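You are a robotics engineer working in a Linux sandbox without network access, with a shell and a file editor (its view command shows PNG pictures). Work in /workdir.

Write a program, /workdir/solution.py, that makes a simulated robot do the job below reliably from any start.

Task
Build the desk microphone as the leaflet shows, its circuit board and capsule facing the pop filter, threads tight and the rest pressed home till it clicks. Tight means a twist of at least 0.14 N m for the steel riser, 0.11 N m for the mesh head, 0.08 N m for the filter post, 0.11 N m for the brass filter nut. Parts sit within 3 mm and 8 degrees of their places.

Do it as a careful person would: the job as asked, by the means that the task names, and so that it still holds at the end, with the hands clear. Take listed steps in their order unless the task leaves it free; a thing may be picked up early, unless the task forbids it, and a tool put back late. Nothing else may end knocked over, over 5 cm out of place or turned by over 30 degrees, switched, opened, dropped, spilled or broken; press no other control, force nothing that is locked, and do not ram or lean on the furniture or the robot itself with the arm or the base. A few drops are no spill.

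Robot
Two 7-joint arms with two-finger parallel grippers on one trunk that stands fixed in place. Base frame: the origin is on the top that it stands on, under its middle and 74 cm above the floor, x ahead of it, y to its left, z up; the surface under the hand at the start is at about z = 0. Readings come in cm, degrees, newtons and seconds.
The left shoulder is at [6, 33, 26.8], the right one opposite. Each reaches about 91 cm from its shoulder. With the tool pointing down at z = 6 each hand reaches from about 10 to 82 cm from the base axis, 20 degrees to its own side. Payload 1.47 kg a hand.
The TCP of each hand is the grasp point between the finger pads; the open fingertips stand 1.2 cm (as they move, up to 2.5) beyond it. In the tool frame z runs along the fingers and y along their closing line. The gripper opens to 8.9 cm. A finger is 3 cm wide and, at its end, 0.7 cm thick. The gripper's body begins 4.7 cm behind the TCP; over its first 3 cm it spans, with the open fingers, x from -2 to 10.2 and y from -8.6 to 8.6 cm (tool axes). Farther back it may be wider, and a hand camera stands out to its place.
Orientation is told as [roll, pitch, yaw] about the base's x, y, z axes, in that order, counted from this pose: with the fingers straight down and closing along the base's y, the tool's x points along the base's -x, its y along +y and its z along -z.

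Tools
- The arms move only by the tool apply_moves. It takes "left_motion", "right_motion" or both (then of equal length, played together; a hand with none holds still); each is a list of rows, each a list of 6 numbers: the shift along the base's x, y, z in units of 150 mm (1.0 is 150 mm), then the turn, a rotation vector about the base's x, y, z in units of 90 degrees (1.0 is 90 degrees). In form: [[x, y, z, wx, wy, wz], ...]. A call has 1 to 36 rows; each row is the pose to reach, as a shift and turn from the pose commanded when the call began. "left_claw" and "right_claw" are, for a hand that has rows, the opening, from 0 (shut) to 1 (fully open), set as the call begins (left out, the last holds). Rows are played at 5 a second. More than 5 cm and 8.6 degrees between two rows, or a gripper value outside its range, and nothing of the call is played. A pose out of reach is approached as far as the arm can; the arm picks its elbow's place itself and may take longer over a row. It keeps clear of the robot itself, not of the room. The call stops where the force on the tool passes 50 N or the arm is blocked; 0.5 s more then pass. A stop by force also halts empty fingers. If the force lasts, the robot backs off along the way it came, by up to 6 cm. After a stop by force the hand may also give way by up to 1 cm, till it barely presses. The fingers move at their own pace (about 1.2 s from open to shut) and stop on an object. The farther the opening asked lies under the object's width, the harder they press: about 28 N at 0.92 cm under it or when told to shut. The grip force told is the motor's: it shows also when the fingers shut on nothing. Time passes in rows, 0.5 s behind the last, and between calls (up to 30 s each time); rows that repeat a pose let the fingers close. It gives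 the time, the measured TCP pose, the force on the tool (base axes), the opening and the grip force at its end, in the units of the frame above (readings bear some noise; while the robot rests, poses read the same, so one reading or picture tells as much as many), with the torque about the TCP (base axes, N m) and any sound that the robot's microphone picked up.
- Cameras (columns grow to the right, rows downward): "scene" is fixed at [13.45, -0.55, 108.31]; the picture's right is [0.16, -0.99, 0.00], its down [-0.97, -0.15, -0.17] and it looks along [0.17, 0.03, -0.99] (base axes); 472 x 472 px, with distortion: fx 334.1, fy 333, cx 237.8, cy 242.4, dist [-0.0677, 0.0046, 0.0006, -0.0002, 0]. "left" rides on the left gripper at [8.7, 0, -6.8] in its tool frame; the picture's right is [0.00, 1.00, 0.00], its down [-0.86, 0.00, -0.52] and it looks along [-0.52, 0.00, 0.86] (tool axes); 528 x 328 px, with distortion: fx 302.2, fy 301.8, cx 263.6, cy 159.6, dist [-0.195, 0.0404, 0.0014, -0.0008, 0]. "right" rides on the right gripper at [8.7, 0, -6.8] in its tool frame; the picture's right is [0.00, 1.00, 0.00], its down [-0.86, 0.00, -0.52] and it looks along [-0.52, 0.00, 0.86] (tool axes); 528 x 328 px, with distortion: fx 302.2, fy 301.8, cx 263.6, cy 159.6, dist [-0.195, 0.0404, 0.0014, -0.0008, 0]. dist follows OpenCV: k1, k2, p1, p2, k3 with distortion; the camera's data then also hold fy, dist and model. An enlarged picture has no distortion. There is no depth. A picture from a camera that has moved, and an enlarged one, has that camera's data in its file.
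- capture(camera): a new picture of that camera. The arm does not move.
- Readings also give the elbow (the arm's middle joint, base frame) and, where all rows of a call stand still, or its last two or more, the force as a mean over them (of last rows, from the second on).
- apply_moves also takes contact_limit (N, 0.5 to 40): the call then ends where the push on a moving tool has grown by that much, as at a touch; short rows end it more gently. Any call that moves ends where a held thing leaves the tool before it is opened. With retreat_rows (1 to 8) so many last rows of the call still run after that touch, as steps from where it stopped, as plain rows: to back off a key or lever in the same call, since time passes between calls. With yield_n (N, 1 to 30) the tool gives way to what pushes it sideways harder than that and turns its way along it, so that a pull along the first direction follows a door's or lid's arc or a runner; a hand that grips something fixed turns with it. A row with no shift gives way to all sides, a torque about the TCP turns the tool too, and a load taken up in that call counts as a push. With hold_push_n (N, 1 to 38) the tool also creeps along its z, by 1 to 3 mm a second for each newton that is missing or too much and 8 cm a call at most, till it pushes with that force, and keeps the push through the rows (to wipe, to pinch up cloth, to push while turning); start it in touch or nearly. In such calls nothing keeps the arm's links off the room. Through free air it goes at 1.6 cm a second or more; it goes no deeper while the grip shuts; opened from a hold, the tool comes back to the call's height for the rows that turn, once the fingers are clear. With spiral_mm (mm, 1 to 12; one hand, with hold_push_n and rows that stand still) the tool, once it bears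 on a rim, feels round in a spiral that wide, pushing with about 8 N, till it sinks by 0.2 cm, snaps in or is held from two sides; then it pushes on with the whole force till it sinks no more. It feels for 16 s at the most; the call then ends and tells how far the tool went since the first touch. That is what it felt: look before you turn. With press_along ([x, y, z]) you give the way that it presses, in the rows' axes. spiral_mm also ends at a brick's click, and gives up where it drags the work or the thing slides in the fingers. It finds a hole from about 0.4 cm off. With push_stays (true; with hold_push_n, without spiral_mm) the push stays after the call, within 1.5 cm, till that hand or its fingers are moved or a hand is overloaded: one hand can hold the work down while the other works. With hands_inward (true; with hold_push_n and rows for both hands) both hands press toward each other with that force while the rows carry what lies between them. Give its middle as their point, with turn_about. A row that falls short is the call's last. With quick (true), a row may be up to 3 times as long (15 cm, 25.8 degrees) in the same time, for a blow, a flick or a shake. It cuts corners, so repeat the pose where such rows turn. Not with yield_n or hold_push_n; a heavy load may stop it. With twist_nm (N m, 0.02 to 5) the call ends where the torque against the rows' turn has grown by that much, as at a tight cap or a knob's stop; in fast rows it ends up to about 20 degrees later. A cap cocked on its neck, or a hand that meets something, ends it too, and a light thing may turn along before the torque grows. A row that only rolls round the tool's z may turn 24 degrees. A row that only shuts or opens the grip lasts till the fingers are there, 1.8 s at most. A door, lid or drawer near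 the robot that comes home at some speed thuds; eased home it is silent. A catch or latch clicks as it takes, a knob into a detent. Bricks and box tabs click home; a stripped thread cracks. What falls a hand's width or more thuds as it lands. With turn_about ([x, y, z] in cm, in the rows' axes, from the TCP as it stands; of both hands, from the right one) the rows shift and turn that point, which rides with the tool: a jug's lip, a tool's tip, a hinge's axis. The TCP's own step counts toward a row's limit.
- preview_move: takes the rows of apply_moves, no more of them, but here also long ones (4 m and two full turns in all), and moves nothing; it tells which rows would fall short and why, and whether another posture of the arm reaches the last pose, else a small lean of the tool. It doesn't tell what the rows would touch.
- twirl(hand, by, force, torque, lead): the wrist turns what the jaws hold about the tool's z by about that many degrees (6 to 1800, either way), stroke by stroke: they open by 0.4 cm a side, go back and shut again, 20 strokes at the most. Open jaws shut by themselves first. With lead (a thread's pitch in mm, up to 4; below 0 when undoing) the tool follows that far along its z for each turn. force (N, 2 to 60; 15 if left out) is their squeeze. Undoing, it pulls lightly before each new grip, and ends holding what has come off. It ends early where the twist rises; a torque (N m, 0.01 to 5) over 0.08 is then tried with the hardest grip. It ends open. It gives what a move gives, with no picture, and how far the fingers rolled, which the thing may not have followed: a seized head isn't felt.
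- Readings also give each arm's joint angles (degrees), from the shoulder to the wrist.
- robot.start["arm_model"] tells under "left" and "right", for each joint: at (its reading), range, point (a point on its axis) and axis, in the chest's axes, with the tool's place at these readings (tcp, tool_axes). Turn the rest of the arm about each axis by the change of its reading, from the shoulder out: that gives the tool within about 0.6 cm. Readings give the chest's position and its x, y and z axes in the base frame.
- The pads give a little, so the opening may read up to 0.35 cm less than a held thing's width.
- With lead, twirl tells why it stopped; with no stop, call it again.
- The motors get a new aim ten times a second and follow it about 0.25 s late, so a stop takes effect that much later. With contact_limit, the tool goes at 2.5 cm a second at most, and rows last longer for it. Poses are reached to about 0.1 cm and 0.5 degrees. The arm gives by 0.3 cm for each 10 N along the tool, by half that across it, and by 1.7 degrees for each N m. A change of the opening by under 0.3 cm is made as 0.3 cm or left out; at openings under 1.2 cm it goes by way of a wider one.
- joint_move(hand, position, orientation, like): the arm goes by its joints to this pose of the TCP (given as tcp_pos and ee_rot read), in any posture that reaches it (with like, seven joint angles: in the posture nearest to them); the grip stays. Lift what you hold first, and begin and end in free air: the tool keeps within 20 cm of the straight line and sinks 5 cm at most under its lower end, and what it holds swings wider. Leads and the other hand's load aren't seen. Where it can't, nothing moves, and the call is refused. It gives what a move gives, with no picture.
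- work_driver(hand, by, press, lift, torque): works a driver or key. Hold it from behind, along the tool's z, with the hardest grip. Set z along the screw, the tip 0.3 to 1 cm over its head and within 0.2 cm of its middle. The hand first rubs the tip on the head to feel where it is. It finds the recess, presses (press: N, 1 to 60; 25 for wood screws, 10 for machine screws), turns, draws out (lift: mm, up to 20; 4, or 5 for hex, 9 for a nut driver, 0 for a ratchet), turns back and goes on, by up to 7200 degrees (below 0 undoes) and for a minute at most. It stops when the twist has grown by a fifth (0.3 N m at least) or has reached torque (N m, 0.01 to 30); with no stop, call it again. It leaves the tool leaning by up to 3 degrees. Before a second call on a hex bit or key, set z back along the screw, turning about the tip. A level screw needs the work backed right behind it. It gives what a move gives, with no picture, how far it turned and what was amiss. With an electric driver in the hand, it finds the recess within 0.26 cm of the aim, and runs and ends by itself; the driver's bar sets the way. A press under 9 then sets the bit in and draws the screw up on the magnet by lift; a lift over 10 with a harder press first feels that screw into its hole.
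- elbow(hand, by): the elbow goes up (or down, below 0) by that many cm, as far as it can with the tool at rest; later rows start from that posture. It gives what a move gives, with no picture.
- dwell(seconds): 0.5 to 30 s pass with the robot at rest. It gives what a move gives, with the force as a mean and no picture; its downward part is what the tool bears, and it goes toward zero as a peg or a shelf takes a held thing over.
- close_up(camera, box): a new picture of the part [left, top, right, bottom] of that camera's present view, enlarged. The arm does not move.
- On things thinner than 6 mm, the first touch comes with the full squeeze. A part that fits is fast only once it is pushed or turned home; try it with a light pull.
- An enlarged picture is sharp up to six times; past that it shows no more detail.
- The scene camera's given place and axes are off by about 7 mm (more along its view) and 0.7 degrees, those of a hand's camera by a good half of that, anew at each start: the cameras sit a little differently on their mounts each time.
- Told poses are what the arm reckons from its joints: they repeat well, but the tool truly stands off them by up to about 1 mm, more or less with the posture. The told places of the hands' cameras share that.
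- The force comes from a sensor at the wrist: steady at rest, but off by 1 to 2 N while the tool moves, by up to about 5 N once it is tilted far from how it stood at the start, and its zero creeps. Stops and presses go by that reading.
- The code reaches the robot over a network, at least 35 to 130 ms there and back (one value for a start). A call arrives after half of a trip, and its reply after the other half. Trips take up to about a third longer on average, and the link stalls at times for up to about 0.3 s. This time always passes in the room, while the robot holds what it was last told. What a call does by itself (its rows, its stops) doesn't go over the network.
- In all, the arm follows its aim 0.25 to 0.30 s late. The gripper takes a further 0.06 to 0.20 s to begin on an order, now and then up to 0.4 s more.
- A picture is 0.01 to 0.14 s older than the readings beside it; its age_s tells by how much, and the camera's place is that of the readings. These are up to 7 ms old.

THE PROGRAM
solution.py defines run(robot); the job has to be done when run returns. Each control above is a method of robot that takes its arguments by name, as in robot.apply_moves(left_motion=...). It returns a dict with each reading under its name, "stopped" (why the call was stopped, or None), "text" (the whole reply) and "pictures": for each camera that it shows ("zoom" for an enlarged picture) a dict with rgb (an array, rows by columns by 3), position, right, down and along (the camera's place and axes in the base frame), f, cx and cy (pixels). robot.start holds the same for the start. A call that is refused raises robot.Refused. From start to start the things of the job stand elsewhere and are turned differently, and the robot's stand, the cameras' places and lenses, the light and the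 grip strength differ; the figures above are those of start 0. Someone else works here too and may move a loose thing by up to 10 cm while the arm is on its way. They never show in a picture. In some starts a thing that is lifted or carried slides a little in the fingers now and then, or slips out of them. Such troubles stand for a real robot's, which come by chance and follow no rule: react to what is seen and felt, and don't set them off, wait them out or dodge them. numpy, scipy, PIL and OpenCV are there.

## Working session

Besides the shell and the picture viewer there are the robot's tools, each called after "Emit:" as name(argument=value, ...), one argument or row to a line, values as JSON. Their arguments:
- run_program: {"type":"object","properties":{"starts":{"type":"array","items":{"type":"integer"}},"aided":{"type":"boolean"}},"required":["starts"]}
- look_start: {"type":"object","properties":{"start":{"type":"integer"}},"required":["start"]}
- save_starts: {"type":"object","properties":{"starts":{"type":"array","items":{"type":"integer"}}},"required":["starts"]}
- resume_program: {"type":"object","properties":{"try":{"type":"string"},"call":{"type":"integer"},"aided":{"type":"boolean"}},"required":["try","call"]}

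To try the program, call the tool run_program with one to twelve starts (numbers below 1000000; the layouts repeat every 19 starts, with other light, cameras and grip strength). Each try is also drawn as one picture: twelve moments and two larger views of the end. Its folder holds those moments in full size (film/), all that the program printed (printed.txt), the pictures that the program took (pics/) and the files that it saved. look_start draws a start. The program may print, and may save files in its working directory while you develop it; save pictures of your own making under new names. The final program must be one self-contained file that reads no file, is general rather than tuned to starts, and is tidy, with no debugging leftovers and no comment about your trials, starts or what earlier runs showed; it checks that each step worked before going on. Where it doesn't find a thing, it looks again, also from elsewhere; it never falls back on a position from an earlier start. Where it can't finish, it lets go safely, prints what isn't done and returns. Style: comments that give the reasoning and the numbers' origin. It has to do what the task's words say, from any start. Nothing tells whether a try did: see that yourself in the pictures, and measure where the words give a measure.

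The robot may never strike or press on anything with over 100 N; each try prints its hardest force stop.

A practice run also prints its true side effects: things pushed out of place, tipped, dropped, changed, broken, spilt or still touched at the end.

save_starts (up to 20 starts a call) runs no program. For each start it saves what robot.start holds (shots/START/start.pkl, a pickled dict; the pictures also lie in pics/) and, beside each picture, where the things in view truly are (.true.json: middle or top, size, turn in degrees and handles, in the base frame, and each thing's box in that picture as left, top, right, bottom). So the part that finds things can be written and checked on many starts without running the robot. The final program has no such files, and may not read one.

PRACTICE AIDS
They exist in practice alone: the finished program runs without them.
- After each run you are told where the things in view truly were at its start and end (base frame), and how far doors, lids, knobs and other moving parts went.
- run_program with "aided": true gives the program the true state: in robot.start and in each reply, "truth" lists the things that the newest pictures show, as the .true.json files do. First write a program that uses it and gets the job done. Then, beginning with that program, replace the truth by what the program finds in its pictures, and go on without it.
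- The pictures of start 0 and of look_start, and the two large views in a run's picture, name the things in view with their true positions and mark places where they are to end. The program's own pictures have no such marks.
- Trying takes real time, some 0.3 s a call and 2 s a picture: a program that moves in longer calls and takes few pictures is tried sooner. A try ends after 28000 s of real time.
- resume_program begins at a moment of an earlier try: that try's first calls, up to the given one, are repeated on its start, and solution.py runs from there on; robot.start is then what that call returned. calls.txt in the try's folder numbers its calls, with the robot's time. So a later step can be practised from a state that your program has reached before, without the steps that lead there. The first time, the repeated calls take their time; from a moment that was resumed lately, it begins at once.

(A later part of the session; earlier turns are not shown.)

```bash
cd /workdir && cat src/h_hand.py src/j_bench.py
```

```text
# ======================================================================================
# One hand: its moves, its readings and its camera.
# ======================================================================================
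GIVE = np.array([0.025, 0.025, 0.05])       # cm that the arm gives for each N, across the upright tool and along it


class Setback(Exception):
    """Something didn't go as planned. The step is begun again from what is then seen."""


class Moved(Setback):
    """A part isn't where it was; the plan itself was sound."""


class NoWay(Setback):
    """A held part can't be brought to where it should go."""


# A held part, its pose in the tool's axes, the jaws' opening on it, and its axes if it is put down again.
Load = namedtuple('Load', 'part G width R')


class Hand:
    def __init__(self, robot, side):
        self.robot, self.side = robot, side
        self.outward = 1 if side == 'left' else -1
        self.chain = Chain(robot.start['arm_model'][side],
                           pose(robot.start['chest position'], np.array(robot.start['chest axes']).T))
        self.lens = View(robot.start['pictures'][side], pose())
        self.mount, self.cast = None, None      # see calibrate
        self.bias = np.zeros(3)
        self.load, self.parked, self.sounds = None, False, ''
        self.read(robot.start)
        # Parked, the arm points out and back. That turns its bulky shoulder away from the other arm's work.
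        self.rest = self.stance(125)

    def read(self, reply):
        told = {key[len(self.side) + 1:]: value for key, value in reply.items() if key.startswith(self.side)}
        self.T = pose(told['tcp_pos'] + self.bias,
                      Rotation.from_euler('xyz', told['ee_rot'], degrees=True).as_matrix() @ TOOL_DOWN)
        self.q, self.opening = np.array(told['joint angles'], float), told['width']
        self.force, self.torque = np.array(told['contact_force'], float), np.array(told['torque'], float)
        self.sounds += ' '.join(line for line in reply['text'].split('\n') if line.startswith('heard'))

    def check_hold(self, reply):
        """The jaws are told to shut all the time, so they close in when a part gets away."""
        load = self.load
        if self.opening > load.width - 0.3 and 'left the tool' not in str(reply['stopped']):
            return
        self.read(self.robot.dwell(seconds=1.5))
        if self.opening < 0.15:
            self.load, load.part.T, load.part.last_seen = None, None, self.T[:3, 3]
            raise Setback(f'the {load.part.name} slipped out of the fingers')
        if self.opening < load.width - 0.3:
            self.load = load._replace(width=self.opening)
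            raise Setback(f'the {load.part.name} has shifted in the fingers')

    @property
    def height(self):
        return self.T[2, 3]

    # ---- moves
    def follow(self, poses, opening=None, **options):
        """Plays the poses as rows. Returns whether a limit among the options ended them early."""
        self.parked = False
        poses = list(poses) or [self.T]
        if opening is not None:
            options[self.side + '_claw'] = float(np.clip(opening / FULL_OPENING, 0, 1))
        while poses:
            # A call's turns are told from its first pose, so they have to stay under half a turn.
            turning = np.cumsum([apart(A, B)[1] for A, B in zip([self.T] + poses, poses[:36])])
            count = max(1, int((turning < 165).sum()))
            reply = self.call('apply_moves', **self.rows(poses[:count]), **options)
            if 'left the tool' in str(reply['stopped']):        # check_hold has found nothing amiss, so go on
                poses = poses[np.argmin([sum(apart(self.T, T)) for T in poses[:count]]):]
                continue
            goal, poses = poses[count - 1], poses[count:]
            if reply['stopped'] and {'contact_limit', 'twist_nm', 'hold_push_n'} & set(options):
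                return True
            shift, turn = apart(self.T, goal)
            if reply['stopped'] or turn > 5 or (shift > 1.5 and 'hold_push_n' not in options):
                raise Setback(f"the {self.side} arm didn't get to where it was sent")
        return False

    def rows(self, poses):
        rows, turn = [], np.zeros(3)
        for T in poses:
            short = rotvec(T[:3, :3] @ self.T[:3, :3].T)
            turn = min(short, short - 360 * unit(short), key=lambda each: np.linalg.norm(each - turn))   # past half a turn
            rows.append(np.r_[(T[:3, 3] - self.T[:3, 3]) / 15, turn / 90].round(5).tolist())
        return {self.side + '_motion': rows}

    def nudge(self, shift=(0, 0, 0), yaw=0.0):
        """A small step from the commanded pose, which under load is not where the tool is; then a short rest."""
        self.call('apply_moves', **{self.side + '_motion': [[*(np.array(shift) / 15).tolist(), 0, 0, yaw / 90]] * 3})

    def can_follow(self, poses):
        """Asks the robot whether its own body and joints allow this way."""
        poses = [self.T] + poses
        while len(poses) > 37:      # the pose that is missed the least is left out, till they fit into one call
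            flat = np.array([(T[:3] * [10, 10, 10, 1]).ravel() for T in poses])
            steps, skips = (np.linalg.norm(flat[k:] - flat[:-k], axis=1) for k in (1, 2))
            del poses[1 + np.argmin(steps[1:] + steps[:-1] - 0.9 * skips)]
        try:
            return 'would fall short' not in self.robot.preview_move(**self.rows(poses[1:]))['text']
        except self.robot.Refused:
            return False

    def call(self, control, **arguments):
        try:
            reply = getattr(self.robot, control)(**arguments)
        except self.robot.Refused as refusal:
            raise Setback(f'a move of the {self.side} arm was refused ({refusal})') from None
        self.read(reply)
        if self.load:
            self.check_hold(reply)
        return reply

    def go(self, T, opening=None, step=3.0, **options):
        return self.follow(way(self.T, T, step), opening, **options)

    def rise(self, by, step=3.0, **options):
        return self.go(shifted(self.T, by * Z), step=step, **options)

    def rest_a_moment(self):
        """The readings of a tool at rest are means, and free of the errors that moving brings."""
        self.call('dwell', seconds=0.6)

    def jaws(self, opening):
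        self.follow([self.T], opening)

    def push(self, force, **options):
        self.follow([self.T] * 6, hold_push_n=force, **options)

    def ease(self, zero, ways=(1, 1, 1)):
        """Lets the arm's spring go slack in these directions; zero is the force read in free air."""
        self.nudge((self.force - zero) * GIVE * ways)

    def jump(self, T, q):
        """To the pose T by the joints, in the posture q. Only for an empty hand, high over the bench."""
        try:
            self.by_joints(T, q)
        except Setback:     # the robot finds no way where the straight line leads over its shoulder
            self.by_joints(*self.stance(10))
            self.by_joints(T, q)

    def by_joints(self, T, q):
        self.parked = False
        angles = Rotation.from_matrix(T[:3, :3] @ TOOL_DOWN).as_euler('xyz', degrees=True)
        self.call('joint_move', hand=self.side, position=T[:3, 3].tolist(), orientation=angles.tolist(), like=q.tolist())
        if apart(self.T, T)[0] > 1.5:
            raise Setback(f"the {self.side} arm didn't get to where it was sent")

    def stance(self, bearing):
        """A high pose with the arm swung outward by so many degrees and the wrist unwound, and its posture."""
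        bearing *= self.outward
        T = pose(self.chain.shoulder + 34 * level(bearing) + 14 * Z, tool_axes(bearing + 180))
        return T, self.postures(T)[0]

    def strain(self, points):
        """A cost for working at these points: the arm does best from 28 to 48 cm off its shoulder."""
        span = np.linalg.norm((points - self.chain.shoulder)[..., :2], axis=-1)
        return 0.02 * (np.abs(span - 38) - 10).clip(min=0) ** 2

    def postures(self, T):
        """The elbow-up postures that reach T, those far from the joints' limits first."""
        base = -self.outward * heading(T[:3, 3] - self.chain.shoulder)
        wrist = wrap(-180 + self.outward * yaw_of(T) + base)
        wrists = [wrist] + [wrist - 360 * np.sign(wrist)] * int(abs(wrist) > 150)
        found = [self.chain.solve(T, [base, -20, 0, 130, 0, 80, q7], 0.5, 60) for q7 in wrists]
        return sorted((q for q in found if q is not None and self.chain.margin(q) > JOINT_MARGIN),
                      key=lambda q: -self.chain.margin(q))

    # ---- pictures
    def wide(self):
        return self.robot.capture(camera=self.side)['pictures'][self.side]

    def enlarged(self, points, margin):
        """An enlarged picture of these points (given in the camera's axes) and a margin round them."""
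        pixels = self.lens.project(points)
        low, high = pixels.min(0), pixels.max(0)
        half = (high - low) / 2 + margin * self.lens.scale(np.mean(points, 0))
        half = np.array([WIDTH, HEIGHT]) / 2 * np.clip(max(2 * half / [WIDTH, HEIGHT]), 1 / 6, 1)     # sharp up to 6 times
        middle = np.clip((low + high) / 2, half, [WIDTH, HEIGHT] - half)
        frame = np.r_[middle - half, middle + half].round().astype(int).tolist()
        return self.robot.close_up(camera=self.side, box=frame)['pictures']['zoom']

    def view(self, points=None, margin=1.0):
        """A new picture, wide or enlarged round the points."""
        picture = self.wide() if points is None else self.enlarged(apply(inv(self.T @ self.mount), points), margin)
        axes = Rotation.from_matrix(np.array([picture[key] for key in ('right', 'down', 'along')]).T).as_matrix()
        # The camera's told place is steadier than the TCP's reading, so the tool's pose is taken from it.
        T = pose(picture['position'], axes) @ inv(TOLD_MOUNT)
        self.bias += 0.3 * (T - self.T)[:3, 3]
        self.T = T
        view = View(picture, T @ self.mount)
        view.blocked = view.cover(finger_solids(self.opening), T, 0.01 * view.focal[0])
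        if self.load:
            view.blocked |= view.cover(self.load.part.solids, T @ self.load.G, 5)
        return view

    def calibrate(self):
        """Works out the camera's true place from the fingers, seen open and shut against the bench."""
        self.jaws(FULL_OPENING)
        mount, pictures = rough_mount(self.wide()), []
        for state, side in (('open', (1, 1, 1)), ('open', (1, -1, 1)), ('shut', None)):
            ends = np.reshape(FINGER_EDGES[state], (-1, 3))
            if state == 'shut':
                self.follow([self.T] * 2, 0)
            points = ends * side if side else np.vstack([ends, ends * [1, -1, 1]])
            pictures.append((self.enlarged(apply(inv(mount), points), 0.6), state))
        self.jaws(FULL_OPENING)
        self.mount, support = exact_mount(pictures, mount)
        self.cast = colour_cast(self.view())
        return support > 0.6


# ======================================================================================
# The bench: what is known to stand where, and the looking that keeps this true.
# ======================================================================================
LEAST_MERIT = 0.65      # see recognise: a true reading scores 0.75 or more,
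SURE_MERIT = 1.1        # and a false one less than this

# Camera places, and the tool's yaw and pitch, for the left hand; the right one mirrors them. At a pitch of 31
# the camera looks straight down. The first looks back along the leaflet's slope; the first three together
# show all of the bench; the others show it again with the fingers elsewhere.
LOOKOUTS = [((70, 22, 46), 180, 10), ((42, 48, 56), 180, 31), ((24, 20, 56), 0, 31), ((44, 4, 48), 180, 31),
            ((30, 52, 48), 0, 31), ((56, 42, 48), 180, 31), ((20, 4, 48), 0, 31), ((62, 12, 52), 180, 31)]


def thickness(mask):
    """For each pixel of a mask, its distance from the mask's border."""
    return cv2.distanceTransform(mask.astype(np.uint8), cv2.DIST_L2, 5)


def patches_of(mask):
    count, labels = cv2.connectedComponents(mask.astype(np.uint8))
    areas = np.bincount(labels.ravel())
    return (labels == k for k in range(1, count) if areas[k] > 20)


class Bench:
    def __init__(self, robot):
        self.hands = [Hand(robot, side) for side in ('left', 'right')]
        self.foot = Part('foot')
        self.loose = [Part(name) for name in ORDER[1:]]
        self.seats = {}         # the parts that are built in, with their poses in the foot's axes
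        self.clutter = Clutter()

    def unheld(self, parts):
        return [part for part in parts if not any(hand.load and hand.load.part is part for hand in self.hands)]

    def standing(self):
        return [part for part in self.unheld([self.foot] + self.loose) if part.T is not None]

    def missing(self):
        return [part for part in [self.foot] + self.loose if part.T is None and part.last_seen is not None]

    def foot_yaw(self):
        return heading(self.foot.T[:3, 0])

    def built_in(self, part):
        self.loose.remove(part)
        self.seats[part] = pose([*STEPS[part.name].xy, STEPS[part.name].home])
        self.foot.solids = self.foot.solids + moved(part.solids, self.seats[part])

    def things(self, hand, without=()):
        """What this hand has to keep clear of while the other one is parked."""
        places = [(part, part.T) for part in self.standing()]
        places += [(part, self.foot.T @ seat) for part, seat in self.seats.items() if self.foot.T is not None]
        found = [balls(apply(T, part.cloud), 0.15) for part, T in places if part not in without]
        for each in self.hands:
            base = each.chain.shoulder * [1, 1, 0]      # the robot keeps 7 cm from an arm's flange, 6 from its column
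            found += [balls([base], 7.0), rod(base, each.chain.shoulder, 6.0)]
            if each is not hand:
                joints = each.chain.forward(each.rest[1])[0]
                found += [rod(joints[1], joints[3], 8), rod(joints[3], joints[6], 8)]
        return np.vstack(found + [MAST, self.clutter.balls])

    # ---- moves of an empty hand
    def withdraw(self, hand):
        if hand.height < HIGH - 1:
            ways = ways_up(hand.chain, hand.q, hand.T, hand_shape(hand.opening, hand.load), self.things(hand))
            straight = way(hand.T, shifted(hand.T, Z * (HIGH - hand.height)))
            hand.follow(next((poses for poses, _ in ways if hand.can_follow(poses)), straight))

    def park(self, hand):
        if not hand.parked:
            self.withdraw(hand)
            hand.jump(*hand.rest)
            hand.parked = True

    def ready(self, hand):
        """Parks the other hand, and lifts this one to where it may swing."""
        for other in self.hands:
            if other is not hand:
                self.park(other)
        self.withdraw(hand)
        if hand.opening < FULL_OPENING - 0.5:
            hand.jaws(FULL_OPENING)     # out of the camera's way

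    # ---- looking
    def survey(self):
        """Both cameras are calibrated and look the whole bench over."""
        for hand in self.hands:
            hand.rise(max(0, HIGH + 4 - hand.height))
        for hand in self.hands:
            calibrated = False
            for lookout in LOOKOUTS[:3]:
                if self.go_to_lookout(hand, *lookout):
                    calibrated = calibrated or hand.calibrate()
                    self.look(hand)

    def search(self):
        """Looks for what is missing, first near where it was last seen, then everywhere and more closely."""
        for eager in (False, True):
            left = [(hand, *lookout) for hand in self.hands for lookout in (LOOKOUTS if eager else LOOKOUTS[1:4])]
            while left and self.missing():
                near = self.missing()[0].last_seen
                left.sort(key=lambda item: np.linalg.norm((np.multiply(item[1], [1, item[0].outward, 1]) - near)[:2]))
                hand = left[0][0]
                if self.go_to_lookout(*left.pop(0)):
                    self.look(hand, eager)
        for part in self.missing():
            part.last_seen = None

    def go_to_lookout(self, hand, place, yaw, pitch):
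        """Returns whether the hand got there."""
        R = tool_axes(yaw, pitch)
        T = pose(np.multiply(place, [1, hand.outward, 1]) - R @ TOLD_MOUNT[:3, 3], R)
        self.ready(hand)
        with suppress(Setback):
            hand.jump(T, hand.postures(T)[0])
        return alike(hand.T, T, 1.5, 5)

    def look(self, hand, eager=False):
        """Checks the known parts in a wide picture, and examines whatever else stands on the bench."""
        view = hand.view()
        scale = view.scale(view.at_height(view.centre, 0))
        colours = Colours(view, hand.cast, scale)
        for part in self.standing():
            core = thickness(view.cover(part.solids, part.T)) > 0.45 * scale
            if core.any() and view.shows(view.project(apply(part.T, part.corners))).mean() > 0.7:
                bare = colours.bench[core].mean()       # polished steel may mirror the bench, so look closer
                if bare > 0.15 and not self.confirm(hand, part, [part]) and (bare > 0.6 or part.name in HUES):
                    part.lose()
        examined = np.zeros_like(view.blocked)
        while True:
            known = np.any([view.cover(part.solids, part.T, 0.6 * scale) for part in self.standing()] + [0 * examined], 0)
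            blob, parts = self.next_blob(view, colours, scale, known, examined, eager)
            if blob is None:
                break
            rows, columns = np.nonzero(blob)
            low, high = np.array([columns.min(), rows.min()]), np.array([columns.max(), rows.max()])
            outline = [view.at_height(pixel, 0) for pixel in (low, high, (low[0], high[1]), (high[0], low[1]))]
            spread = np.clip(max(high - low) / scale / 2 - 1.5, 1.0, 4.0)
            found = self.identify(hand, parts, outline, view.at_height((low + high) / 2, 0), spread)
            taken = view.cover(found.solids, found.T, 1.2 * scale) if found else blob
            examined |= taken if (taken & blob & ~examined).any() else blob
        # Small patches amid the bench are parts and their shadows; they hide no clutter.
        free = colours.bench | known
        for patch in patches_of(~free & ~view.blocked):
            if patch.sum() < 60 * scale ** 2 and not (patch[[0, -1]].any() or patch[:, [0, -1]].any()):
                free |= patch
        self.clutter.carve(view, thickness(free | view.blocked) > 0.4 * scale,
                           thickness(~(colours.pale | view.blocked)) > 3.5 * scale)     # its drawings are narrower

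    def next_blob(self, view, colours, scale, known, examined, eager):
        """The unexplained patch that is most likely a part, and the parts that it could be."""
        unknown = ~(colours.bench | view.blocked | known)
        core = thickness(unknown) > 3.6 * scale        # only the foot is thicker than 7 cm
        best = 0.25 if eager else 0.75, None, None
        if self.foot.T is None:
            for patch in patches_of(core & ~examined):
                if 12 < patch.sum() / scale ** 2 < 120 and self.in_reach(view, patch):
                    return thickness(~patch) < 3.6 * scale, [self.foot]
        whole = thickness(np.pad(~view.blocked, 1))[1:-1, 1:-1] > 2
        for patch in patches_of(unknown & ~examined & (thickness(~core) > 4.2 * scale)):
            if 1.2 < patch.sum() / scale ** 2 < 110 and (colours.evidence[patch] > 0.9).sum() > 0.3 * scale ** 2 \
                    and (eager or whole[patch].all()) and self.in_reach(view, patch):
                around = thickness(~patch)
                alone = (colours.bench | known)[(around > 0.3 * scale) & (around < 1.0 * scale)].mean()
                best = max(best, (alone, patch, self.unheld(self.loose)), key=lambda item: item[0])
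        return best[1:] if best[2] else (None, None)

    def in_reach(self, view, patch):
        p = view.at_height(np.argwhere(patch).mean(0)[::-1], 0)
        return 0 < p[0] < 76 and abs(p[1]) < 72 and all(np.linalg.norm((p - hand.chain.shoulder)[:2]) > 7 for hand in self.hands)

    def identify(self, hand, parts, outline, at, spread, expected=None):
        """Which of the parts stands within this outline, going by an enlarged picture; its pose is noted."""
        view = hand.view(outline, 1.8)
        for other in self.standing():
            if other is not expected:
                view.blocked |= view.cover(other.solids, other.T, 0.15 * view.scale(at))
        for merit, part, T in recognise(parts, view, hand.cast, at, spread, expected):
            if merit > LEAST_MERIT and (part.T is None or part is expected or merit > min(part.merit - 0.1, SURE_MERIT)):
                part.T, part.merit = T, merit
                return part
        return None

    def confirm(self, hand, part, rivals):
        """Measures a known part anew. Returns whether it is still there, and isn't one of its rivals after all."""
        eye, centre = hand.T @ hand.mount[:, 3], part.centre()
        at = centre + (centre - eye[:3]) * centre[2] / (eye[2] - centre[2])     # the bench right behind it
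        return self.identify(hand, rivals, apply(part.T, part.corners), at, 1.2, part) is part

    def check(self, hand):
        """Looks whether everything still stands as it did when the move under way was planned."""
        before = [(part, part.centre()) for part in self.standing()]
        self.look(hand)
        for part, centre in before:
            if part.T is None or np.linalg.norm(part.centre() - centre) > 1.2:
                raise Moved(f'the {part.name} has been moved')
```

```bash
cd /workdir && cat src/k_plan.py src/i_room.py src/e_arm.py; cat spy.py nutexp.py
```

```text
# ======================================================================================
# The leaflet's steps, and how each part is held and carried.
# ======================================================================================
# Heights are those of the part's underside over the bench, and were felt with the part in the hand.
#   home: built in;  sits: gone in, before it is pressed or screwed;  rim: the top of what it goes onto;
#   sight: from here the camera sees that top under the part;
#   width: of the part between the jaws;  tips: the fingertips' height over its underside.
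# A part that snaps is held just over a shoulder: the fingers slide at about the force that it takes.
Step = namedtuple('Step', 'xy home sits rim sight width tips')
MAIN = (0, 0)
STEPS = {
    'riser': Step(MAIN, 1.6, 2.15, 2.7, 5.3, 2.2, 1.5),
    'mount': Step(MAIN, 5.62, 5.75, 6.6, 10.8, 4.6, 1.6),
    'frame': Step(MAIN, 7.27, 7.38, 8.11, 13.6, 3.2, 2.7),
    'board': Step(MAIN, 9.77, 9.77, 13.87, 16.9, 1.6, 0.2),
    'sleeve': Step(MAIN, 9.27, 9.27, 13.87, 18.9, 4.04, 2.5),
    'deck': Step(MAIN, 13.87, 14.0, 14.27, 19.3, 3.28, 0.85),
    'capsule': Step(MAIN, 15.87, 16.0, 16.67, 19.7, 0.9, 1.2),
    'ring': Step(MAIN, 14.57, 14.57, 19.7, 21.2, 4.16, 0.12),
    'head': Step(MAIN, 15.17, 15.5, 19.7, 22.2, 4.0, 2.5),
    'post': Step(POST_XY, 1.6, 1.95, 2.4, 6.8, 1.35, 9.9),
    'filter': Step(POST_XY, 13.75, 13.75, 16.0, 21.5, 0.56, 3.9),
    'nut': Step(POST_XY, 14.9, 15.4, 16.0, 18.7, 2.0, 0.55),
}
SNAPS = ('mount', 'frame', 'deck', 'capsule')       # the other plain parts have no catch, and lie home by their weight

# turn: degrees till it seats;  stroke: the longest one;  rate: N m for each degree from there on (all felt by hand);
# tight: the task's twist;  goal: the twist aimed at, half as much again, which is about what the fingers can bear.
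Thread = namedtuple('Thread', 'turn stroke rate tight goal')
THREADS = {'riser': Thread(1060, 150, 0.01, 0.14, 0.2), 'head': Thread(1060, 150, 0.02, 0.11, 0.18),
           'post': Thread(1060, 150, 0.01, 0.08, 0.15), 'nut': Thread(2160, 60, 0.015, 0.11, 0.16)}

# Where a part that is out of upright is taken to be turned: a stretch of even width near its balance point.
WAISTS = {'riser': (0, 0, 2.6), 'mount': (0, 0, 0.9), 'frame': (0, 0, 1.25), 'board': (0, 0, 0.45),
          'sleeve': (0, 0, 2.5), 'deck': (0, 0, 1.2), 'capsule': (0, 0, 2.45), 'ring': (0, 0, 0.3),
          'head': (0, 0, 3.0), 'post': (0, 0, 5.0), 'filter': (0, -5.62, 4.38), 'nut': (0, 0, 0.9)}
STEEPEST = 66           # degrees of the tool's pitch on the bench; at 68 its cable guard touches
LEAST_SLACK = 0.8       # cm by which the jaws are at least wider than a part as they pass it

# A way to take a part: the tool's pose, the opening on the part, the part's axes when it is put down again.
Grip = namedtuple('Grip', 'T width R merit')


def hold_of(name):
    """The tool's pose in a part's axes when it is held from above to be built in. The jaws lie on the
    frame's rails, and on the faces of the board, the capsule and the filter (there near its balance point)."""
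    step = STEPS[name]
    return pose([0, -4.83 * (name == 'filter'), step.tips + tip_reach(step.width)],
                tool_axes(-90 * (name in ('board', 'capsule', 'filter'))))


def building_grips(part):
    return [Grip(part.T @ spin @ hold_of(part.name), STEPS[part.name].width, part.T[:3, :3], 0) for spin in part.spins()]


def side_grip(part, point, R, turn=0):
    """The grip with the tool's axes R on this point of a part that is then pitched by turn; None if there is
    none. The point comes as far inside the pads as it can with the fingertips off the bench both times."""
    pitch = rot(R[:, 1], turn)
    after = part.resting(pitch @ part.T[:3, :3], np.zeros(3))
    aside, deep = (a.ravel() for a in np.mgrid[-1.3:1.31:0.1, 0.1:1.55:0.05])
    merit = np.minimum(np.minimum(deep, 1.55 - np.abs(aside)), 1.0) + 0.02 * (deep - np.abs(aside))
    for axes, height in ((R, point[2]), (pitch @ R, apply(after @ inv(part.T), point)[2])):
        merit[height - axes[2, 0] * aside + axes[2, 2] * deep - 1.55 * abs(axes[2, 0]) < 0.1] = 0
    best = merit.argmax()
    local = (apply(part.T, part.points) - point) @ R + [aside[best], 0, -deep[best]]
    across = local[(np.abs(local[:, 0]) < 1.55) & (local[:, 2] < 0) & (local[:, 2] > -4), 1]
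    if merit[best] < 0.1 or len(across) == 0 or np.ptp(across) > FULL_OPENING - LEAST_SLACK - 0.2:
        return None
    width = np.ptp(across)
    T = pose(point + R @ [-aside[best], across.min() + width / 2, deep[best] - tip_reach(width)], R)
    if gap(T, hand_shape(width + LEAST_SLACK), balls(apply(part.T, part.cloud), 0)) < 0.1:
        return None
    return Grip(T, width, after[:3, :3], 3 * merit[best])


def turning_grips(part):
    """The hand leans toward the part's top as it takes it, and the other way as it puts it down upright.
    A part that is upside down gets as far as lying, and is then taken again."""
    tilt, grips = part.tilt(), []
    point = apply(part.T, WAISTS[part.name])
    point[2] += 0.25 * (point[2] < 0.8)         # the rim of a flat disc is held in its upper half
    tops = range(0, 360, 30) if tilt > 175 else [heading(part.T[:3, 2])]
    if part.name in EITHER_END:
        tops = [tops[0], tops[0] + 180]
    for top in tops:
        for lean in {min(max(round(tilt) - pitch, 0), 35) for pitch in (45, 60, STEEPEST)}:
            turn = min(tilt, lean + STEEPEST)
            grip = side_grip(part, point, tool_axes(top + 180, -lean), turn)
            if grip:
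                grips.append(grip._replace(merit=grip.merit - 0.05 * (tilt - turn) - 0.01 * (turn - lean)))
    return grips


def shifting_grips(part):
    """Any way to take a part just to put it down elsewhere: also by its ends, or with the hand leaning."""
    if part.tilt() < 5:
        step = STEPS[part.name]
        holds = [part.T @ spin @ hold_of(part.name) for spin in part.spins()]
        places = [(T[:3, 3] * [1, 1, 0] + Z * min(step.tips + 0.9, part.height - 0.2), yaw_of(T) + half)
                  for T in holds for half in (0, 180)[:1 + (part.name == 'filter')]]
    else:
        waist, top = apply(part.T, WAISTS[part.name]), heading(part.T[:3, 2])
        places = [(waist, top), (waist, top + 180), (part.centre(), top + 90), (part.centre(), top - 90)]
    grips = [(side_grip(part, point, tool_axes(yaw, pitch)), abs(pitch) / 20 + (k > 1 and part.tilt() > 5))
             for k, (point, yaw) in enumerate(places) for pitch in (0, -20, 20, -35, 40)]
    return [grip._replace(merit=-cost) for grip, cost in grips if grip]


def next_grips(part):
    return building_grips(part) if part.tilt() < 5 else turning_grips(part)


def seat_goals(bench, hand, load):
    """The ways to build the held part in, best first. Each is a list of the tool's poses: for sighting
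    the target, at home, and along the stroke of a thread."""
    part, step = load.part, STEPS[load.part.name]
    beneath = [built for built in bench.seats if STEPS[built.name].xy == step.xy and built.name != 'filter']
    things = bench.things(hand, [part, bench.foot] + beneath)
    shape = hand_shape(step.width + 1.0)
    # The filter is squared later on, so it may go on askew where the wrist is at its limit.
    spins = [pose(R=rot(Z, angle)) for angle in (0, 12, -12)] if part.name == 'filter' else part.spins()
    homes = [bench.foot.T @ pose([*step.xy, step.home]) @ spin @ inv(load.G) for spin in spins]
    sights = [shifted(T, Z * (step.sight - step.home)) for T in homes]
    rooms = np.array([gap(T, shape, things) for T in homes])
    longest = THREADS[part.name].stroke // SPIN if part.name in THREADS else 0
    options = []
    for k in np.flatnonzero(rooms > 0.1):
        if is_clear(way(sights[k], homes[k]), shape, things, 0.0):
            for steps in {longest, longest * 2 // 3, longest // 2, longest // 3}:
                stroke = np.arange(k, k - steps - 1, -1) % len(homes)       # clockwise, seen from above
                if rooms[stroke].min() > 0.1:
                    merit = min(rooms[stroke].min(), 2.5) + 0.3 * steps - 3 * (part.name == 'filter' and k > 0)
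                    options.append((merit, [sights[k]] + [homes[i] for i in stroke]))
    return [poses for _, poses in sorted(options, key=lambda option: -option[0])]


def bench_goals(bench, hand, load):
    """The ways to put the held part down, on free spots from which it can be taken further."""
    part, things = load.part, bench.things(hand, [load.part])
    low = things[things[:, 2] < 25]
    spots = np.mgrid[20:57:3.0, -45:46:3.0, 0:1].reshape(3, -1).T
    free = ((cdist(spots[:, :2], low[:, :2]) - low[:, 3]).min(1) - part.size / 2).clip(max=7)
    # An arm works best 28 to 48 cm from its shoulder; that holds for this one, and for the one nearer the foot.
    builder = min(bench.hands, key=lambda each: each.strain(bench.foot.T[:3, 3]))
    cost = (hand.strain(spots) + builder.strain(spots) - free + 0.05 * np.linalg.norm(spots - part.centre(), axis=1)
            + 0.3 * (22 - np.linalg.norm(spots - bench.foot.centre(), axis=1)).clip(min=0))
    shape, tried = hand_shape(load.width + 1.6), []
    for k in np.argsort(cost):
        if free[k] < 1.5 or len(tried) >= 12 or any(np.linalg.norm(spots[k] - spot) < 6 for spot in tried):
            continue
        tried.append(spots[k])
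        trial = copy.copy(part)
        rests = [part.resting(rot(Z, yaw) @ load.R, spots[k]) for yaw in range(0, 360, 20)]
        # A hand that leans far keeps clear of its joints' limits when it points across the arm.
        outward = heading(spots[k] - hand.chain.shoulder)
        for trial.T in sorted(rests, key=lambda S: abs(abs(wrap(yaw_of(S @ inv(load.G)) - outward)) - 80)):
            T = trial.T @ inv(load.G)
            if gap(T, shape, things) > 1.0 and hand.postures(T) and any(
                    gap(then.T, hand_shape(then.width + 1.6), things) > 1.0 and builder.postures(then.T)
                    for then in next_grips(trial)):
                yield [shifted(T, 2.5 * Z), T]


def carry_ways(bench, hand, q, start, load, goals, effort=40):
    """Clear ways from start to the goals, each with its goal. The hand is upright while it travels. Low ways
    come first, since they are safe for a part that slips; ways that bend forward get round the robot."""
    things = bench.things(hand, [load.part])
    shape, shoulder = hand_shape(load.width, load), hand.chain.shoulder
    lifted = shifted(start, 2 * Z)
    for goal in goals:
        end = goal[0]
        yaw = wrap(yaw_of(end) - yaw_of(start))
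        swing = wrap(heading(end[:3, 3] - shoulder) - heading(start[:3, 3] - shoulder))
        for long_way in (False, True):
            wrist = q[6] + hand.outward * (yaw - 360 * np.sign(yaw) * long_way - swing - np.array([0, SPIN * (len(goal) - 2)]))
            if np.abs(wrist).max() > 180:
                continue
            leaning = int(max(angle_between(T[:3, 2], -Z) for T in (start, end)) > 10)
            for out in (0, 10):
                for lift in (4, 8, 13, 19, 26, 33)[leaning:]:
                    A = shifted(start, Z * lift + X * out * (start[0, 3] < 32))
                    B = shifted(end, Z * max(2, A[2, 3] - end[2, 3]) + X * out * (end[0, 3] < 32))
                    poses = (through(lifted, A, upright(A)) + way(upright(A), upright(B), long_way=long_way)
                             + through(upright(B), B, shifted(end, 2 * Z), end))
                    if is_clear([lifted] + poses, shape, things):
                        if traced(hand.chain, q, poses + goal[1:], things) is not None:
                            yield way(start, lifted, 1.0) + poses, goal
                        break
            effort -= 1
        if effort <= 0:
            return


# back: from the grip to where the hand last looks;  descent: from a high pose, taken in the posture q, down to there;
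# approach: from there to the grip;  onward: the ways in which the part can then be carried, as carry_ways gives them
Plan = namedtuple('Plan', 'part grips hand grip opening back descent q approach onward')


def approaches(part, grip):
    """The part is looked at once more from 7 cm back: with the tool upright, or else leaning as it will grip."""
    top = apply(part.T, part.corners)[:, 2].max()
    back = Z * max(7, top + 4.5 - grip.T[2, 3])
    yield back, upright(shifted(grip.T, back))
    if angle_between(grip.T[:3, 2], -Z) > 10:
        for back in (grip.T[:3, 2] * back[2] / grip.T[2, 2], back):
            yield back, shifted(grip.T, back)


def plan_taking(bench, part, grips, goals):
    """The hand and the grip with which a part can be taken and brought to one of the goals; None if none can."""
    options, candidates = [], grips(part)
    for hand in bench.hands:
        things = bench.things(hand, [part])
        burden = (0.3 * (hand.strain(part.centre()) + hand.strain(bench.foot.T[:3, 3]))
                  + 1.5 * sum(hand is other for other, _ in part.shunned))
        for grip in candidates:
            room = gap(grip.T, hand_shape(grip.width + LEAST_SLACK), things)
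            if room > 0.15 and not any(hand is other and alike(grip.T, T, 1, 25) for other, T in part.shunned):
                for q in hand.postures(grip.T):
                    merit = min(room, 2.5) + grip.merit - burden - 0.004 * abs(q[6]) - 0.05 * max(0, 25 - hand.chain.margin(q))
                    options.append((merit, hand, things, grip, room, q))
    failures = dict.fromkeys(bench.hands, 0)
    for _, hand, things, grip, room, q in sorted(options, key=lambda option: -option[0]):
        opening = min(grip.width + np.clip(2 * room, LEAST_SLACK, 1.8), FULL_OPENING)
        shape, load = hand_shape(opening), Load(part, inv(grip.T) @ part.T, grip.width, grip.R)
        for back, eye in approaches(part, grip) if failures[hand] < 4 else ():
            rise = through(grip.T, shifted(grip.T, back), eye)
            q_eye = traced(hand.chain, q, rise, things) if is_clear([grip.T] + rise, shape, things, 0.0) else None
            higher = q_eye is not None and next(ways_up(hand.chain, q_eye, eye, shape, things), None)
            if higher:
                if any(carry_ways(bench, hand, q, grip.T, load, goals(bench, hand, load), 8)):
                    return Plan(part, grips, hand, grip, opening, back, ([eye] + higher[0])[::-1], higher[1],
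                                rise[::-1] + [grip.T], carry_ways(bench, hand, q, grip.T, load, goals(bench, hand, load)))
                failures[hand] += 1
                break
    return None
# ======================================================================================
# What stands in the hand's way, as balls: rows of x, y, z and radius.
# ======================================================================================
ROOMY = 4.0         # cm: a gap counts no more for being wider than this
CELL = 1.5          # cm: the grid on which the leaflet, the bin and the like are mapped
< truncated lines 243-293 >
...outside, axis=2) - rounding - things[near, 3]).min(initial=least)
    return least


def headroom(T, shape):
    """How high over the bench the lowest point of a hand at the pose T is."""
    heights = []
    for place, boxes in shape:
        up = (T @ place)[2]
        sides = np.minimum(boxes[:, :3] * up[:3], boxes[:, 3:6] * up[:3])
        sides[:, 1] = -boxes[:, 4] * abs(up[1])
        heights.append(up[3] + (sides.sum(1) - boxes[:, 6]).min())
    return min(heights)


def is_clear(poses, shape, things, least=0.2):
    """Whether the way on from the first pose keeps its distance: the least at its ends, up to 1.2 cm between."""
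    for k in sorted(range(1, len(poses)), key=lambda k: abs(k - len(poses) / 2)):
        to_end = min(np.linalg.norm(poses[k][:3, 3] - end[:3, 3]) for end in (poses[0], poses[-1]))
        wanted = min(1.2, least + 0.08 * to_end)
        if headroom(poses[k], shape) < wanted - 0.4 or gap(poses[k], shape, things) < wanted:
            return False
    return True


def traced(chain, q, poses, things):
    """The posture after following the poses from q; None if the arm can't, or its forearm has no room."""
    things = things[things[:, 2] + things[:, 3] > 4]
    for T in poses[::2] + poses[-1:]:
        before, q = q, chain.solve(T, q)
        if q is None or chain.margin(q) < JOINT_MARGIN or np.abs(q - before).max() > 45:
            return None
        joints = chain.forward(q)[0]
        forearm = np.vstack([np.linspace(joints[3], joints[4], 6)[2:], joints[6] - 9 * T[:3, 2]])
        if forearm[:, 2].min() < 8 or (cdist(things[:, :3], forearm).min(1) - things[:, 3]).min() < 5.5:
            return None
    return q


def upright(T):
    return pose(T[:3, 3], tool_axes(yaw_of(T)))


def through(*poses):
    """The way from the first pose through all the others. A pause at each keeps the arm from cutting the corner."""
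    return [T for A, B in zip(poses, poses[1:]) if not alike(A, B, 0.01, 0.1) for T in way(A, B) + [B]]


def ways_up(chain, q, T, shape, things):
    """Clear ways from T to where the hand may swing freely, each with the posture there.
    Close to the robot, a way leads forward before the hand is raised."""
    for up, out in ((0, 0), (8, 0), (16, 0), (2, 8), (16, 10), (8, 16)):
        bend = shifted(T, Z * np.clip(HIGH - T[2, 3], 0, up) + X * out)
        poses = through(T, bend, pose([max(bend[0, 3], 22), bend[1, 3], max(HIGH, T[2, 3])], tool_axes(yaw_of(T))))
        if is_clear([T] + poses, shape, things):
            q_top = traced(chain, q, poses, things)
            if q_top is not None:
                yield poses, q_top


# ======================================================================================
# The arms: kinematics from the robot's own model, and the hand's outline.
# ======================================================================================
FULL_OPENING = 8.9
JOINT_MARGIN = 3.0      # degrees: the robot's choice of posture differs from Chain's by about 2


def tip_reach(opening):
    """How far the fingertips stand beyond the TCP (found by touching the bench with them)."""
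    return float(np.interp(opening, [0, 1, 2, 3, 4, 5, 7, 8.9], [2.42, 2.46, 2.49, 2.47, 2.38, 2.26, 1.82, 1.17]))


def hand_shape(opening, load=None):
    """The hand and what it holds, as (pose, boxes) pairs. Boxes are alike on both sides of y, and are rows of
    low corner, high corner and rounding. The sizes were felt out by touching the bench with the hand."""
    tip, half = tip_reach(opening), opening / 2
    boxes = [[-1.55, half, tip - 4.0, 1.55, half + 0.6, tip, 0],            # fingertip
             [-1.5, half, tip - 5.0, 1.5, half + 1.4, tip - 0.95, 0],       # finger
             [-1.7, half, tip - 7.0, 1.7, half + 2.4, tip - 3.9, 0],        # linkage
             [-1.7, half, tip - 8.0, 1.7, half + 4.0, tip - 5.5, 0],
             [-1.7, 0, -9.0, 1.7, min(half + 5.2, 8.6), -4.2, 0],           # knuckle
             [-2.0, 0, -8.0, 2.0, 5.3, -4.7, 0],                            # body
             [-1.75, 0, -15.0, 1.75, 3.3, -8.0, 2.0],
             [-5.55, 0, -15.0, 0, 1.65, -8.4, 0],                           # cable guard
             [3.0, 0, -10.0, 9.8, 1.0, -7.8, 1.6],                          # camera
             [0, 0, -27.0, 0, 0, -15.0, 4.2]]                               # wrist
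    shape = [(pose(), np.array(boxes))]
    if load:
        half = load.part.corners.max(0) - load.part.middle
        shape.append((load.G @ pose(load.part.middle), np.array([[*(-half * [1, 0, 1]), *half, 0]])))
    return shape


class Chain:
    """One arm's kinematics."""

    def __init__(self, model, chest):
        self.at = np.array(model['at'], float)
        self.limits = np.array(model['range'], float)
        self.points = apply(chest, model['point'])
        self.axes = unit(np.array(model['axis']) @ chest[:3, :3].T)
        self.tool = chest @ pose(model['tcp'], Rotation.from_matrix(np.array(model['tool_axes']).T).as_matrix())
        self.shoulder = self.points[1]

    def forward(self, q):
        """The joints' points and axes, and the tool's pose, at the joint angles q."""
        R, t = np.eye(3), np.zeros(3)
        points, axes = np.empty((7, 3)), np.empty((7, 3))
        for i in range(7):
            points[i], axes[i] = R @ self.points[i] + t, R @ self.axes[i]
            R = R @ rot(self.axes[i], q[i] - self.at[i])
            t = points[i] - R @ self.points[i]
        return points, axes, pose(t, R) @ self.tool

    def solve(self, goal, q, upright=0.0, steps=30):
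        """Joint angles near q that reach the goal, or None. upright pulls the elbow upward."""
        q = np.array(q, float)
        lever = 20.0    # cm: weighs a turn against a shift
        for _ in range(steps):
            points, axes, T = self.forward(q)
            turn = np.radians(rotvec(goal[:3, :3] @ T[:3, :3].T))
            miss = np.r_[goal[:3, 3] - T[:3, 3], lever * turn]
            J = np.vstack([np.cross(axes, T[:3, 3] - points).T, lever * axes.T])
            solver = J.T @ np.linalg.inv(J @ J.T + np.eye(6))
            wish = np.zeros(7)
            wish[2] = -np.radians(q[2]) * upright
            step = np.degrees(solver @ miss + wish - solver @ (J @ wish))
            if np.linalg.norm(miss) < 0.05 and np.abs(step).max() < 1:
                return q
            q = q + step * min(1.0, 25 / np.abs(step).max())
        return q if np.linalg.norm(miss) < 0.3 else None

    def margin(self, q):
        return min((q - self.limits[:, 0]).min(), (self.limits[:, 1] - q).min())




# ---------------- development only ----------------
import pickle, sys, time, traceback, os, builtins
np.set_printoptions(precision=2, suppress=True, linewidth=200)
class S: truth = {}; n = 0; t = 0; views = []; bench = None; stack = []; seen = {}
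def log(*a):
    with open('log.txt', 'a') as f: builtins.print(f'[{S.n} {S.t:.0f}s]', *a, file=f)
def detail(*a):
    with open('detail.txt', 'a') as f: builtins.print(f'[{S.n} {S.t:.0f}s]', *a, file=f)
def print(*a):
    log('##', *a); detail('##', *a)
def _name(t):
    return t['name'].split()[-1]
class Spy:
    def __init__(self, robot):
        self.r, self.start, self.Refused = robot, robot.start, robot.Refused
    def __getattr__(self, name):
        f = getattr(self.r, name)
        def g(**k):
            S.n += 1
            try: r = f(**k)
            except self.Refused as e:
                detail(name, 'REFUSED', e); raise
            S.t = r.get('time_s', S.t)
            if r.get('truth'):
                S.truth = {_name(t): t for t in r['truth']}
                for n, t in S.truth.items():
                    old = S.seen.get(n); S.seen[n] = t
                    busy = S.bench and (n == getattr(S, 'part', None) and any(x in S.stack for x in ('build_in', 'put_down')))
                    if old and 'centre' in t and not busy and np.linalg.norm(np.subtract(t['centre'], old['centre'])) > 0.35:
                        log('   MOVES', n, old['centre'], '->', t['centre'], 'tilt', t.get('tilt'), '/'.join(S.stack))
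            if name in ('apply_moves', 'joint_move', 'dwell'):
                side = k.get('hand') or ('left' if 'left_motion' in k else 'right' if 'right_motion' in k else S.side); S.side = side
                opts = {a: (round(b, 2) if isinstance(b, float) else b) for a, b in k.items() if not a.endswith('motion') and a not in ('position', 'orientation', 'like', 'hand')}
                t = S.truth.get(getattr(S, 'part', None), {})
                heard = [l for l in r['text'].split('\n') if l.startswith('heard')]
                detail(S.stack[-1:] and S.stack[-1], name[0], side[0], len(k.get(side + '_motion', [])), opts, np.array(r[side + '_tcp_pos']), np.array(r[side + '_ee_rot']).round(1),
                       'F', np.array(r[side + '_contact_force']).round(1), 'tz', r[side + '_torque'][2], 'w', r[side + '_width'], '|', t.get('centre'), t.get('yaw'), t.get('tilt'), (r['stopped'] or '')[:70], *heard, *([f"pf {[(S.truth[n]['yaw'], S.truth[n]['tilt']) for n in ('post', 'filter') if n in S.truth]}"] if getattr(S, 'part', None) == 'nut' else []))
                if heard and 'snap' not in heard[0]: log('   HEARD', *heard, '/'.join(S.stack))
                if r['stopped'] and not ({'contact_limit', 'twist_nm', 'spiral_mm'} & set(k)): log('   STOP', r['stopped'][:120], '/'.join(S.stack))
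            if name == 'preview_move' and 'fall short' in r['text']: detail('preview', r['text'][-200:])
            return r
        return g
def err(part, T, R=None):
    t = S.truth.get(part.name)
    if t is None or T is None: return 'no truth'
    d = part.centre(T) - t['centre']
    if R is not None: d = d @ R
    s = f"{d} tilt {angle_between(T[:3, 2], Z):.1f}/{t.get('tilt', 0)}"
    if part.name in ROLLS and t.get('tilt', 0) < 20: s += f" yaw {wrap(heading(T[:3, 0]) - t['yaw'], PERIOD.get(part.name, 360)):.1f}"
    return s
def spy_on(owner, name, before=None, after=None):
    f = globals()[name] if owner is None else getattr(owner, name)
    def g(*a, **k):
        S.stack.append(name)
        try:
            pre = before(*a) if before else None
            r = f(*a, **k)
            if after: after(r, pre, *a)
            return r
        finally: S.stack.pop()
    if owner is None: globals()[name] = g
    else: setattr(owner, name, g)
_view = Hand.view
def view(self, points=None, margin=1.0):
    v = _view(self, points, margin); b = S.bench
    S.views.append(dict(n=S.n, tag='/'.join(S.stack), side=self.side, jpg=cv2.imencode('.png', v.rgb)[1], f=v.focal, c=v.centre, dist=v.dist, T=self.T, mount=self.mount, cast=self.cast, opening=self.opening, q=self.q,
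                        truth=S.truth, part=getattr(S, 'part', None), load=self.load and (self.load.part.name, *self.load[1:]), poses={p.name: p.T for p in [b.foot] + b.loose}, seats={p.name: s for p, s in b.seats.items()}))
    return v
Hand.view = view
def _take(bench, plan):
    S.part = plan.part.name
    log('TAKE', plan.part.name, plan.hand.side, plan.grips.__name__, 'at', plan.grip.T[:3, 3].round(1), 'yaw %.0f lean %.0f' % (yaw_of(plan.grip.T), angle_between(plan.grip.T[:3, 2], -Z)), 'w %.2f/%.2f' % (plan.grip.width, plan.opening))
spy_on(None, 'take', _take, lambda r, pre, b, p: log('   taken w', p.hand.opening, err(p.part, p.hand.T @ p.hand.load.G, p.hand.T[:3, :3])))
spy_on(Bench, 'confirm', None, lambda r, pre, b, h, p, riv: log('   confirm', p.name, r, len(riv), '%.2f' % p.merit, err(p, p.T, h.T[:3, :3])))
spy_on(Bench, 'identify', None, lambda r, pre, b, h, parts, o, at, *a: None if len(a) > 1 else log('   identify', at.round(0)[:2], r and f'{r.name} {r.merit:.2f} {err(r, r.T)}'))
spy_on(Hand, 'calibrate', None, lambda r, pre, h: log('   calibrate', h.side, r, (inv(TOLD_MOUNT) @ h.mount)[:3, 3], rotvec(inv(TOLD_MOUNT) @ h.mount), h.cast))
spy_on(None, 'measure_foot', None, lambda r, pre, b, h: log('   foot %.2f' % r, err(b.foot, b.foot.T, h.T[:3, :3])))
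spy_on(None, 'measure_held', lambda h: err(h.load.part, h.T @ h.load.G, h.T[:3, :3]), lambda r, pre, h: log('   held %.2f' % r, pre, '->', err(h.load.part, h.T @ h.load.G, h.T[:3, :3])))
def _target(r, pre, b, h, step):
    t = S.truth.get('foot')
    if t: log('   target %.2f' % r[1], (apply(r[0], [*step.xy, 0]) - (np.multiply(t['centre'], [1, 1, 0]) + rot(Z, t['yaw']) @ [step.xy[0] - 1.9, step.xy[1] - 1.0, 0])) @ h.T[:3, :3])
spy_on(None, 'measure_target', None, _target)
spy_on(None, 'insert', lambda h, s, z: S.n, lambda r, pre, h, s, z: log('   inserted', r, 'in', S.n - pre, 'calls; z %.2f' % ((h.T @ h.load.G)[2, 3] - s.sits), err(h.load.part, h.T @ h.load.G, h.T[:3, :3])))
def _built(r, pre, b, h):
    t = S.truth.get(S.part, {}); p = [p for p in b.seats if p.name == S.part][0]
    log('   BUILT', S.part, err(p, b.foot.T @ b.seats[p]))
spy_on(None, 'build_in', None, _built)
spy_on(None, 'put_down', None, lambda r, pre, b, h: log('   put down', [err(p, p.T) + str(p.centre().round(0)) for p in b.loose if p.name == S.part]))
for _n in ('carry', 'aim', 'press', 'let_go', 'square_filter', 'snap_in'): spy_on(None, _n)
for _n in ('look', 'search', 'withdraw', 'park'): spy_on(Bench, _n)
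spy_on(None, 'shut_in', None, lambda r, pre, b: log('   shut in', [p.name for p in r]))
spy_on(None, 'press', None, lambda r, pre, h, z: r or log('   NO CLICK'))
for _n in ('run_down', 'draw_up', 'regrip', 'back_off'): spy_on(Wrench, _n)
def _fe(r, pre, b, h):
    t, f = S.truth.get('filter'), S.truth.get('foot')
    log('   filter_error %.1f' % r, t and f and (wrap(t['yaw'] - f['yaw']), t['tilt']))
spy_on(None, 'filter_error', None, _fe)
def _survey(r, pre, b): np.save('clutter.npy', b.clutter.filled)
spy_on(Bench, 'survey', None, _survey)
def final():
    f = S.seen.get('foot'); out = []
    if not f: return
    R = rot(Z, f['yaw']); o = np.multiply(f['centre'], [1, 1, 0]) - R @ [1.9, 1.0, 0]
    for name, step in STEPS.items():
        t = S.seen.get(name)
        if t is None: out.append(name + ':unseen'); continue
        d = (np.array(t['centre']) - o) @ R - Part(name).middle - [*step.xy, step.home]
        out.append(f"{name} {d.round(1)} t{t['tilt']}" + (f" y{wrap(t['yaw'] - f['yaw'], PERIOD.get(name, 360)):.0f}" if name in ROLLS else ''))
    log('FINAL', '; '.join(out))
_init = Bench.__init__
def init(self, robot):
    _init(self, robot); S.bench = self
Bench.__init__ = init
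_run = run
def run(robot):
    t0 = time.time()
    try: _run(Spy(robot))
    except Exception: log('CRASH', traceback.format_exc()[-1500:])
    try: final()
    except Exception: log(traceback.format_exc()[-500:])
    pickle.dump(S.views, open('views.pkl', 'wb'))
    log('END real %.0f s cpu %.0f s' % (time.time() - t0, time.process_time()), len(S.views), 'views')
BACK = 60
def shut_in(bench): return []
_work_on = work_on
def work_on(bench, part):
    global BACK
    BACK = (40, 120, 300)[int(abs(bench.hands[0].lens.focal[0]) * 1000) % 3]
    if part.name in ('post', 'filter', 'nut'): log('BACK', BACK); _work_on(bench, part)
```

```bash
cd /workdir && for s in 2 5 12 13 14 15 16 18; do echo "== $s"; grep -E "BACK|##|filter_error|FINAL|END" runs/034_start$s/log.txt | sed -e 's/FINAL.*post/FINAL post/' | uniq | tail -9 | cut -c1-170; done
```

```text
== 2
[110 186s] BACK 120
[167 376s] BACK 120
[338 666s] ## first seat 2158.3986035960543
[352 685s]    filter_error -1.5 (-2.0, 1)
[360 695s]    filter_error -0.3 (0.0, 1)
[399 752s] ## nut True turned 2219 twist 0.18
[404 756s]    filter_error -11.1 (-11.0, 0)
[407 762s] FINAL post [-0. -0.  0.] t0; filter [-0.9  0.2  0.1] t0 y-11; nut [-0. -0.  0.] t0
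[407 762s] END real 853 s cpu 35 s 51 views
== 5
[110 181s] BACK 120
[136 222s] BACK 120
[312 530s] ## first seat 2180.508028644106
[326 550s]    filter_error -12.9 (-15.0, 1)
[334 561s]    filter_error 0.4 (0.0, 1)
[366 610s] ## nut True turned 2222 twist 0.16
[371 614s]    filter_error -2.2 (-2.0, 0)
[374 620s] FINAL post [-0.1 -0.   0. ] t0; filter [-0.1  0.   0.1] t0 y-2; nut [-0.1 -0.   0. ] t0
[374 620s] END real 685 s cpu 34 s 46 views
== 12
[145 236s] BACK 120
[162 261s] ## Setback: the nut slipped out of the fingers.
[353 568s] ## first seat 2184.096683828612
[367 589s]    filter_error -2.8 (-3.0, 1)
[375 599s]    filter_error -0.5 (0.0, 1)
[418 660s] ## nut True turned 2240 twist 0.21
[423 664s]    filter_error -0.6 (-1.0, 0)
[426 669s] FINAL post [-0.1  0.   0. ] t0; filter [-0.1  0.1  0.1] t0 y-1; nut [-0.1  0.   0. ] t0
[426 669s] END real 714 s cpu 43 s 57 views
== 13
[112 197s] BACK 120
[138 238s] BACK 120
[308 510s] ## first seat 2166.2977310894285
[322 531s]    filter_error -6.9 (-7.0, 1)
[330 541s]    filter_error -0.2 (0.0, 1)
[356 584s] ## nut True turned 2194 twist 0.18
[361 587s]    filter_error -0.7 (-1.0, 0)
[364 593s] FINAL post [0. 0. 0.] t0; filter [-0.1  0.   0.1] t0 y-1; nut [0. 0. 0.] t0
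[364 593s] END real 645 s cpu 36 s 48 views
== 14
[113 204s] BACK 120
[139 244s] BACK 120
[309 527s] ## first seat 2163.6048869392725
[323 548s]    filter_error -15.1 (-15.0, 1)
[331 558s]    filter_error -0.3 (0.0, 1)
[357 601s] ## nut True turned 2196 twist 0.17
[362 604s]    filter_error -4.3 (-5.0, 0)
[365 611s] FINAL post [-0.1  0.  -0. ] t0; filter [-0.3 -0.1  0.1] t0 y-5; nut [-0.1  0.  -0. ] t0
[365 611s] END real 691 s cpu 39 s 47 views
== 15
[175 291s] BACK 120
[191 313s] ## Setback: the nut slipped out of the fingers.
[396 646s] ## first seat 2190.610472162127
[410 666s]    filter_error 3.4 (3.0, 1)
[418 676s]    filter_error 0.3 (0.0, 1)
[451 725s] ## nut True turned 2248 twist 0.17
[456 729s]    filter_error -4.8 (-5.0, 0)
[459 735s] FINAL post [-0. -0.  0.] t0; filter [-0.3  0.   0.1] t0 y-5; nut [-0. -0.  0.] t0
[459 735s] END real 780 s cpu 43 s 58 views
== 16
[112 183s] BACK 120
[159 261s] BACK 120
[336 561s] ## first seat 2168.799476307514
[350 582s]    filter_error 0.0 (0.0, 1)
[358 592s]    filter_error -0.3 (0.0, 1)
[387 637s] ## nut True turned 2192 twist 0.19
[392 640s]    filter_error -10.3 (-7.0, 0)
[395 646s] FINAL post [ 0.1 -0.   0. ] t0; filter [-0.3 -0.1  0.1] t0 y-7; nut [ 0.1 -0.   0. ] t0
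[395 646s] END real 702 s cpu 37 s 50 views
== 18
[258 444s] ## Setback: the nut has been moved.
[314 563s] BACK 120
[484 843s] ## first seat 2165.900000012228
[498 864s]    filter_error -13.3 (-14.0, 1)
[506 875s]    filter_error 0.1 (0.0, 1)
[534 919s] ## nut True turned 2179 twist 0.16
[539 922s]    filter_error -0.5 (-1.0, 0)
[542 929s] FINAL post [0. 0. 0.] t0; filter [0.1 0.1 0.1] t0 y-1; nut [0. 0. 0.] t0
[542 929s] END real 1030 s cpu 112 s 129 views
```

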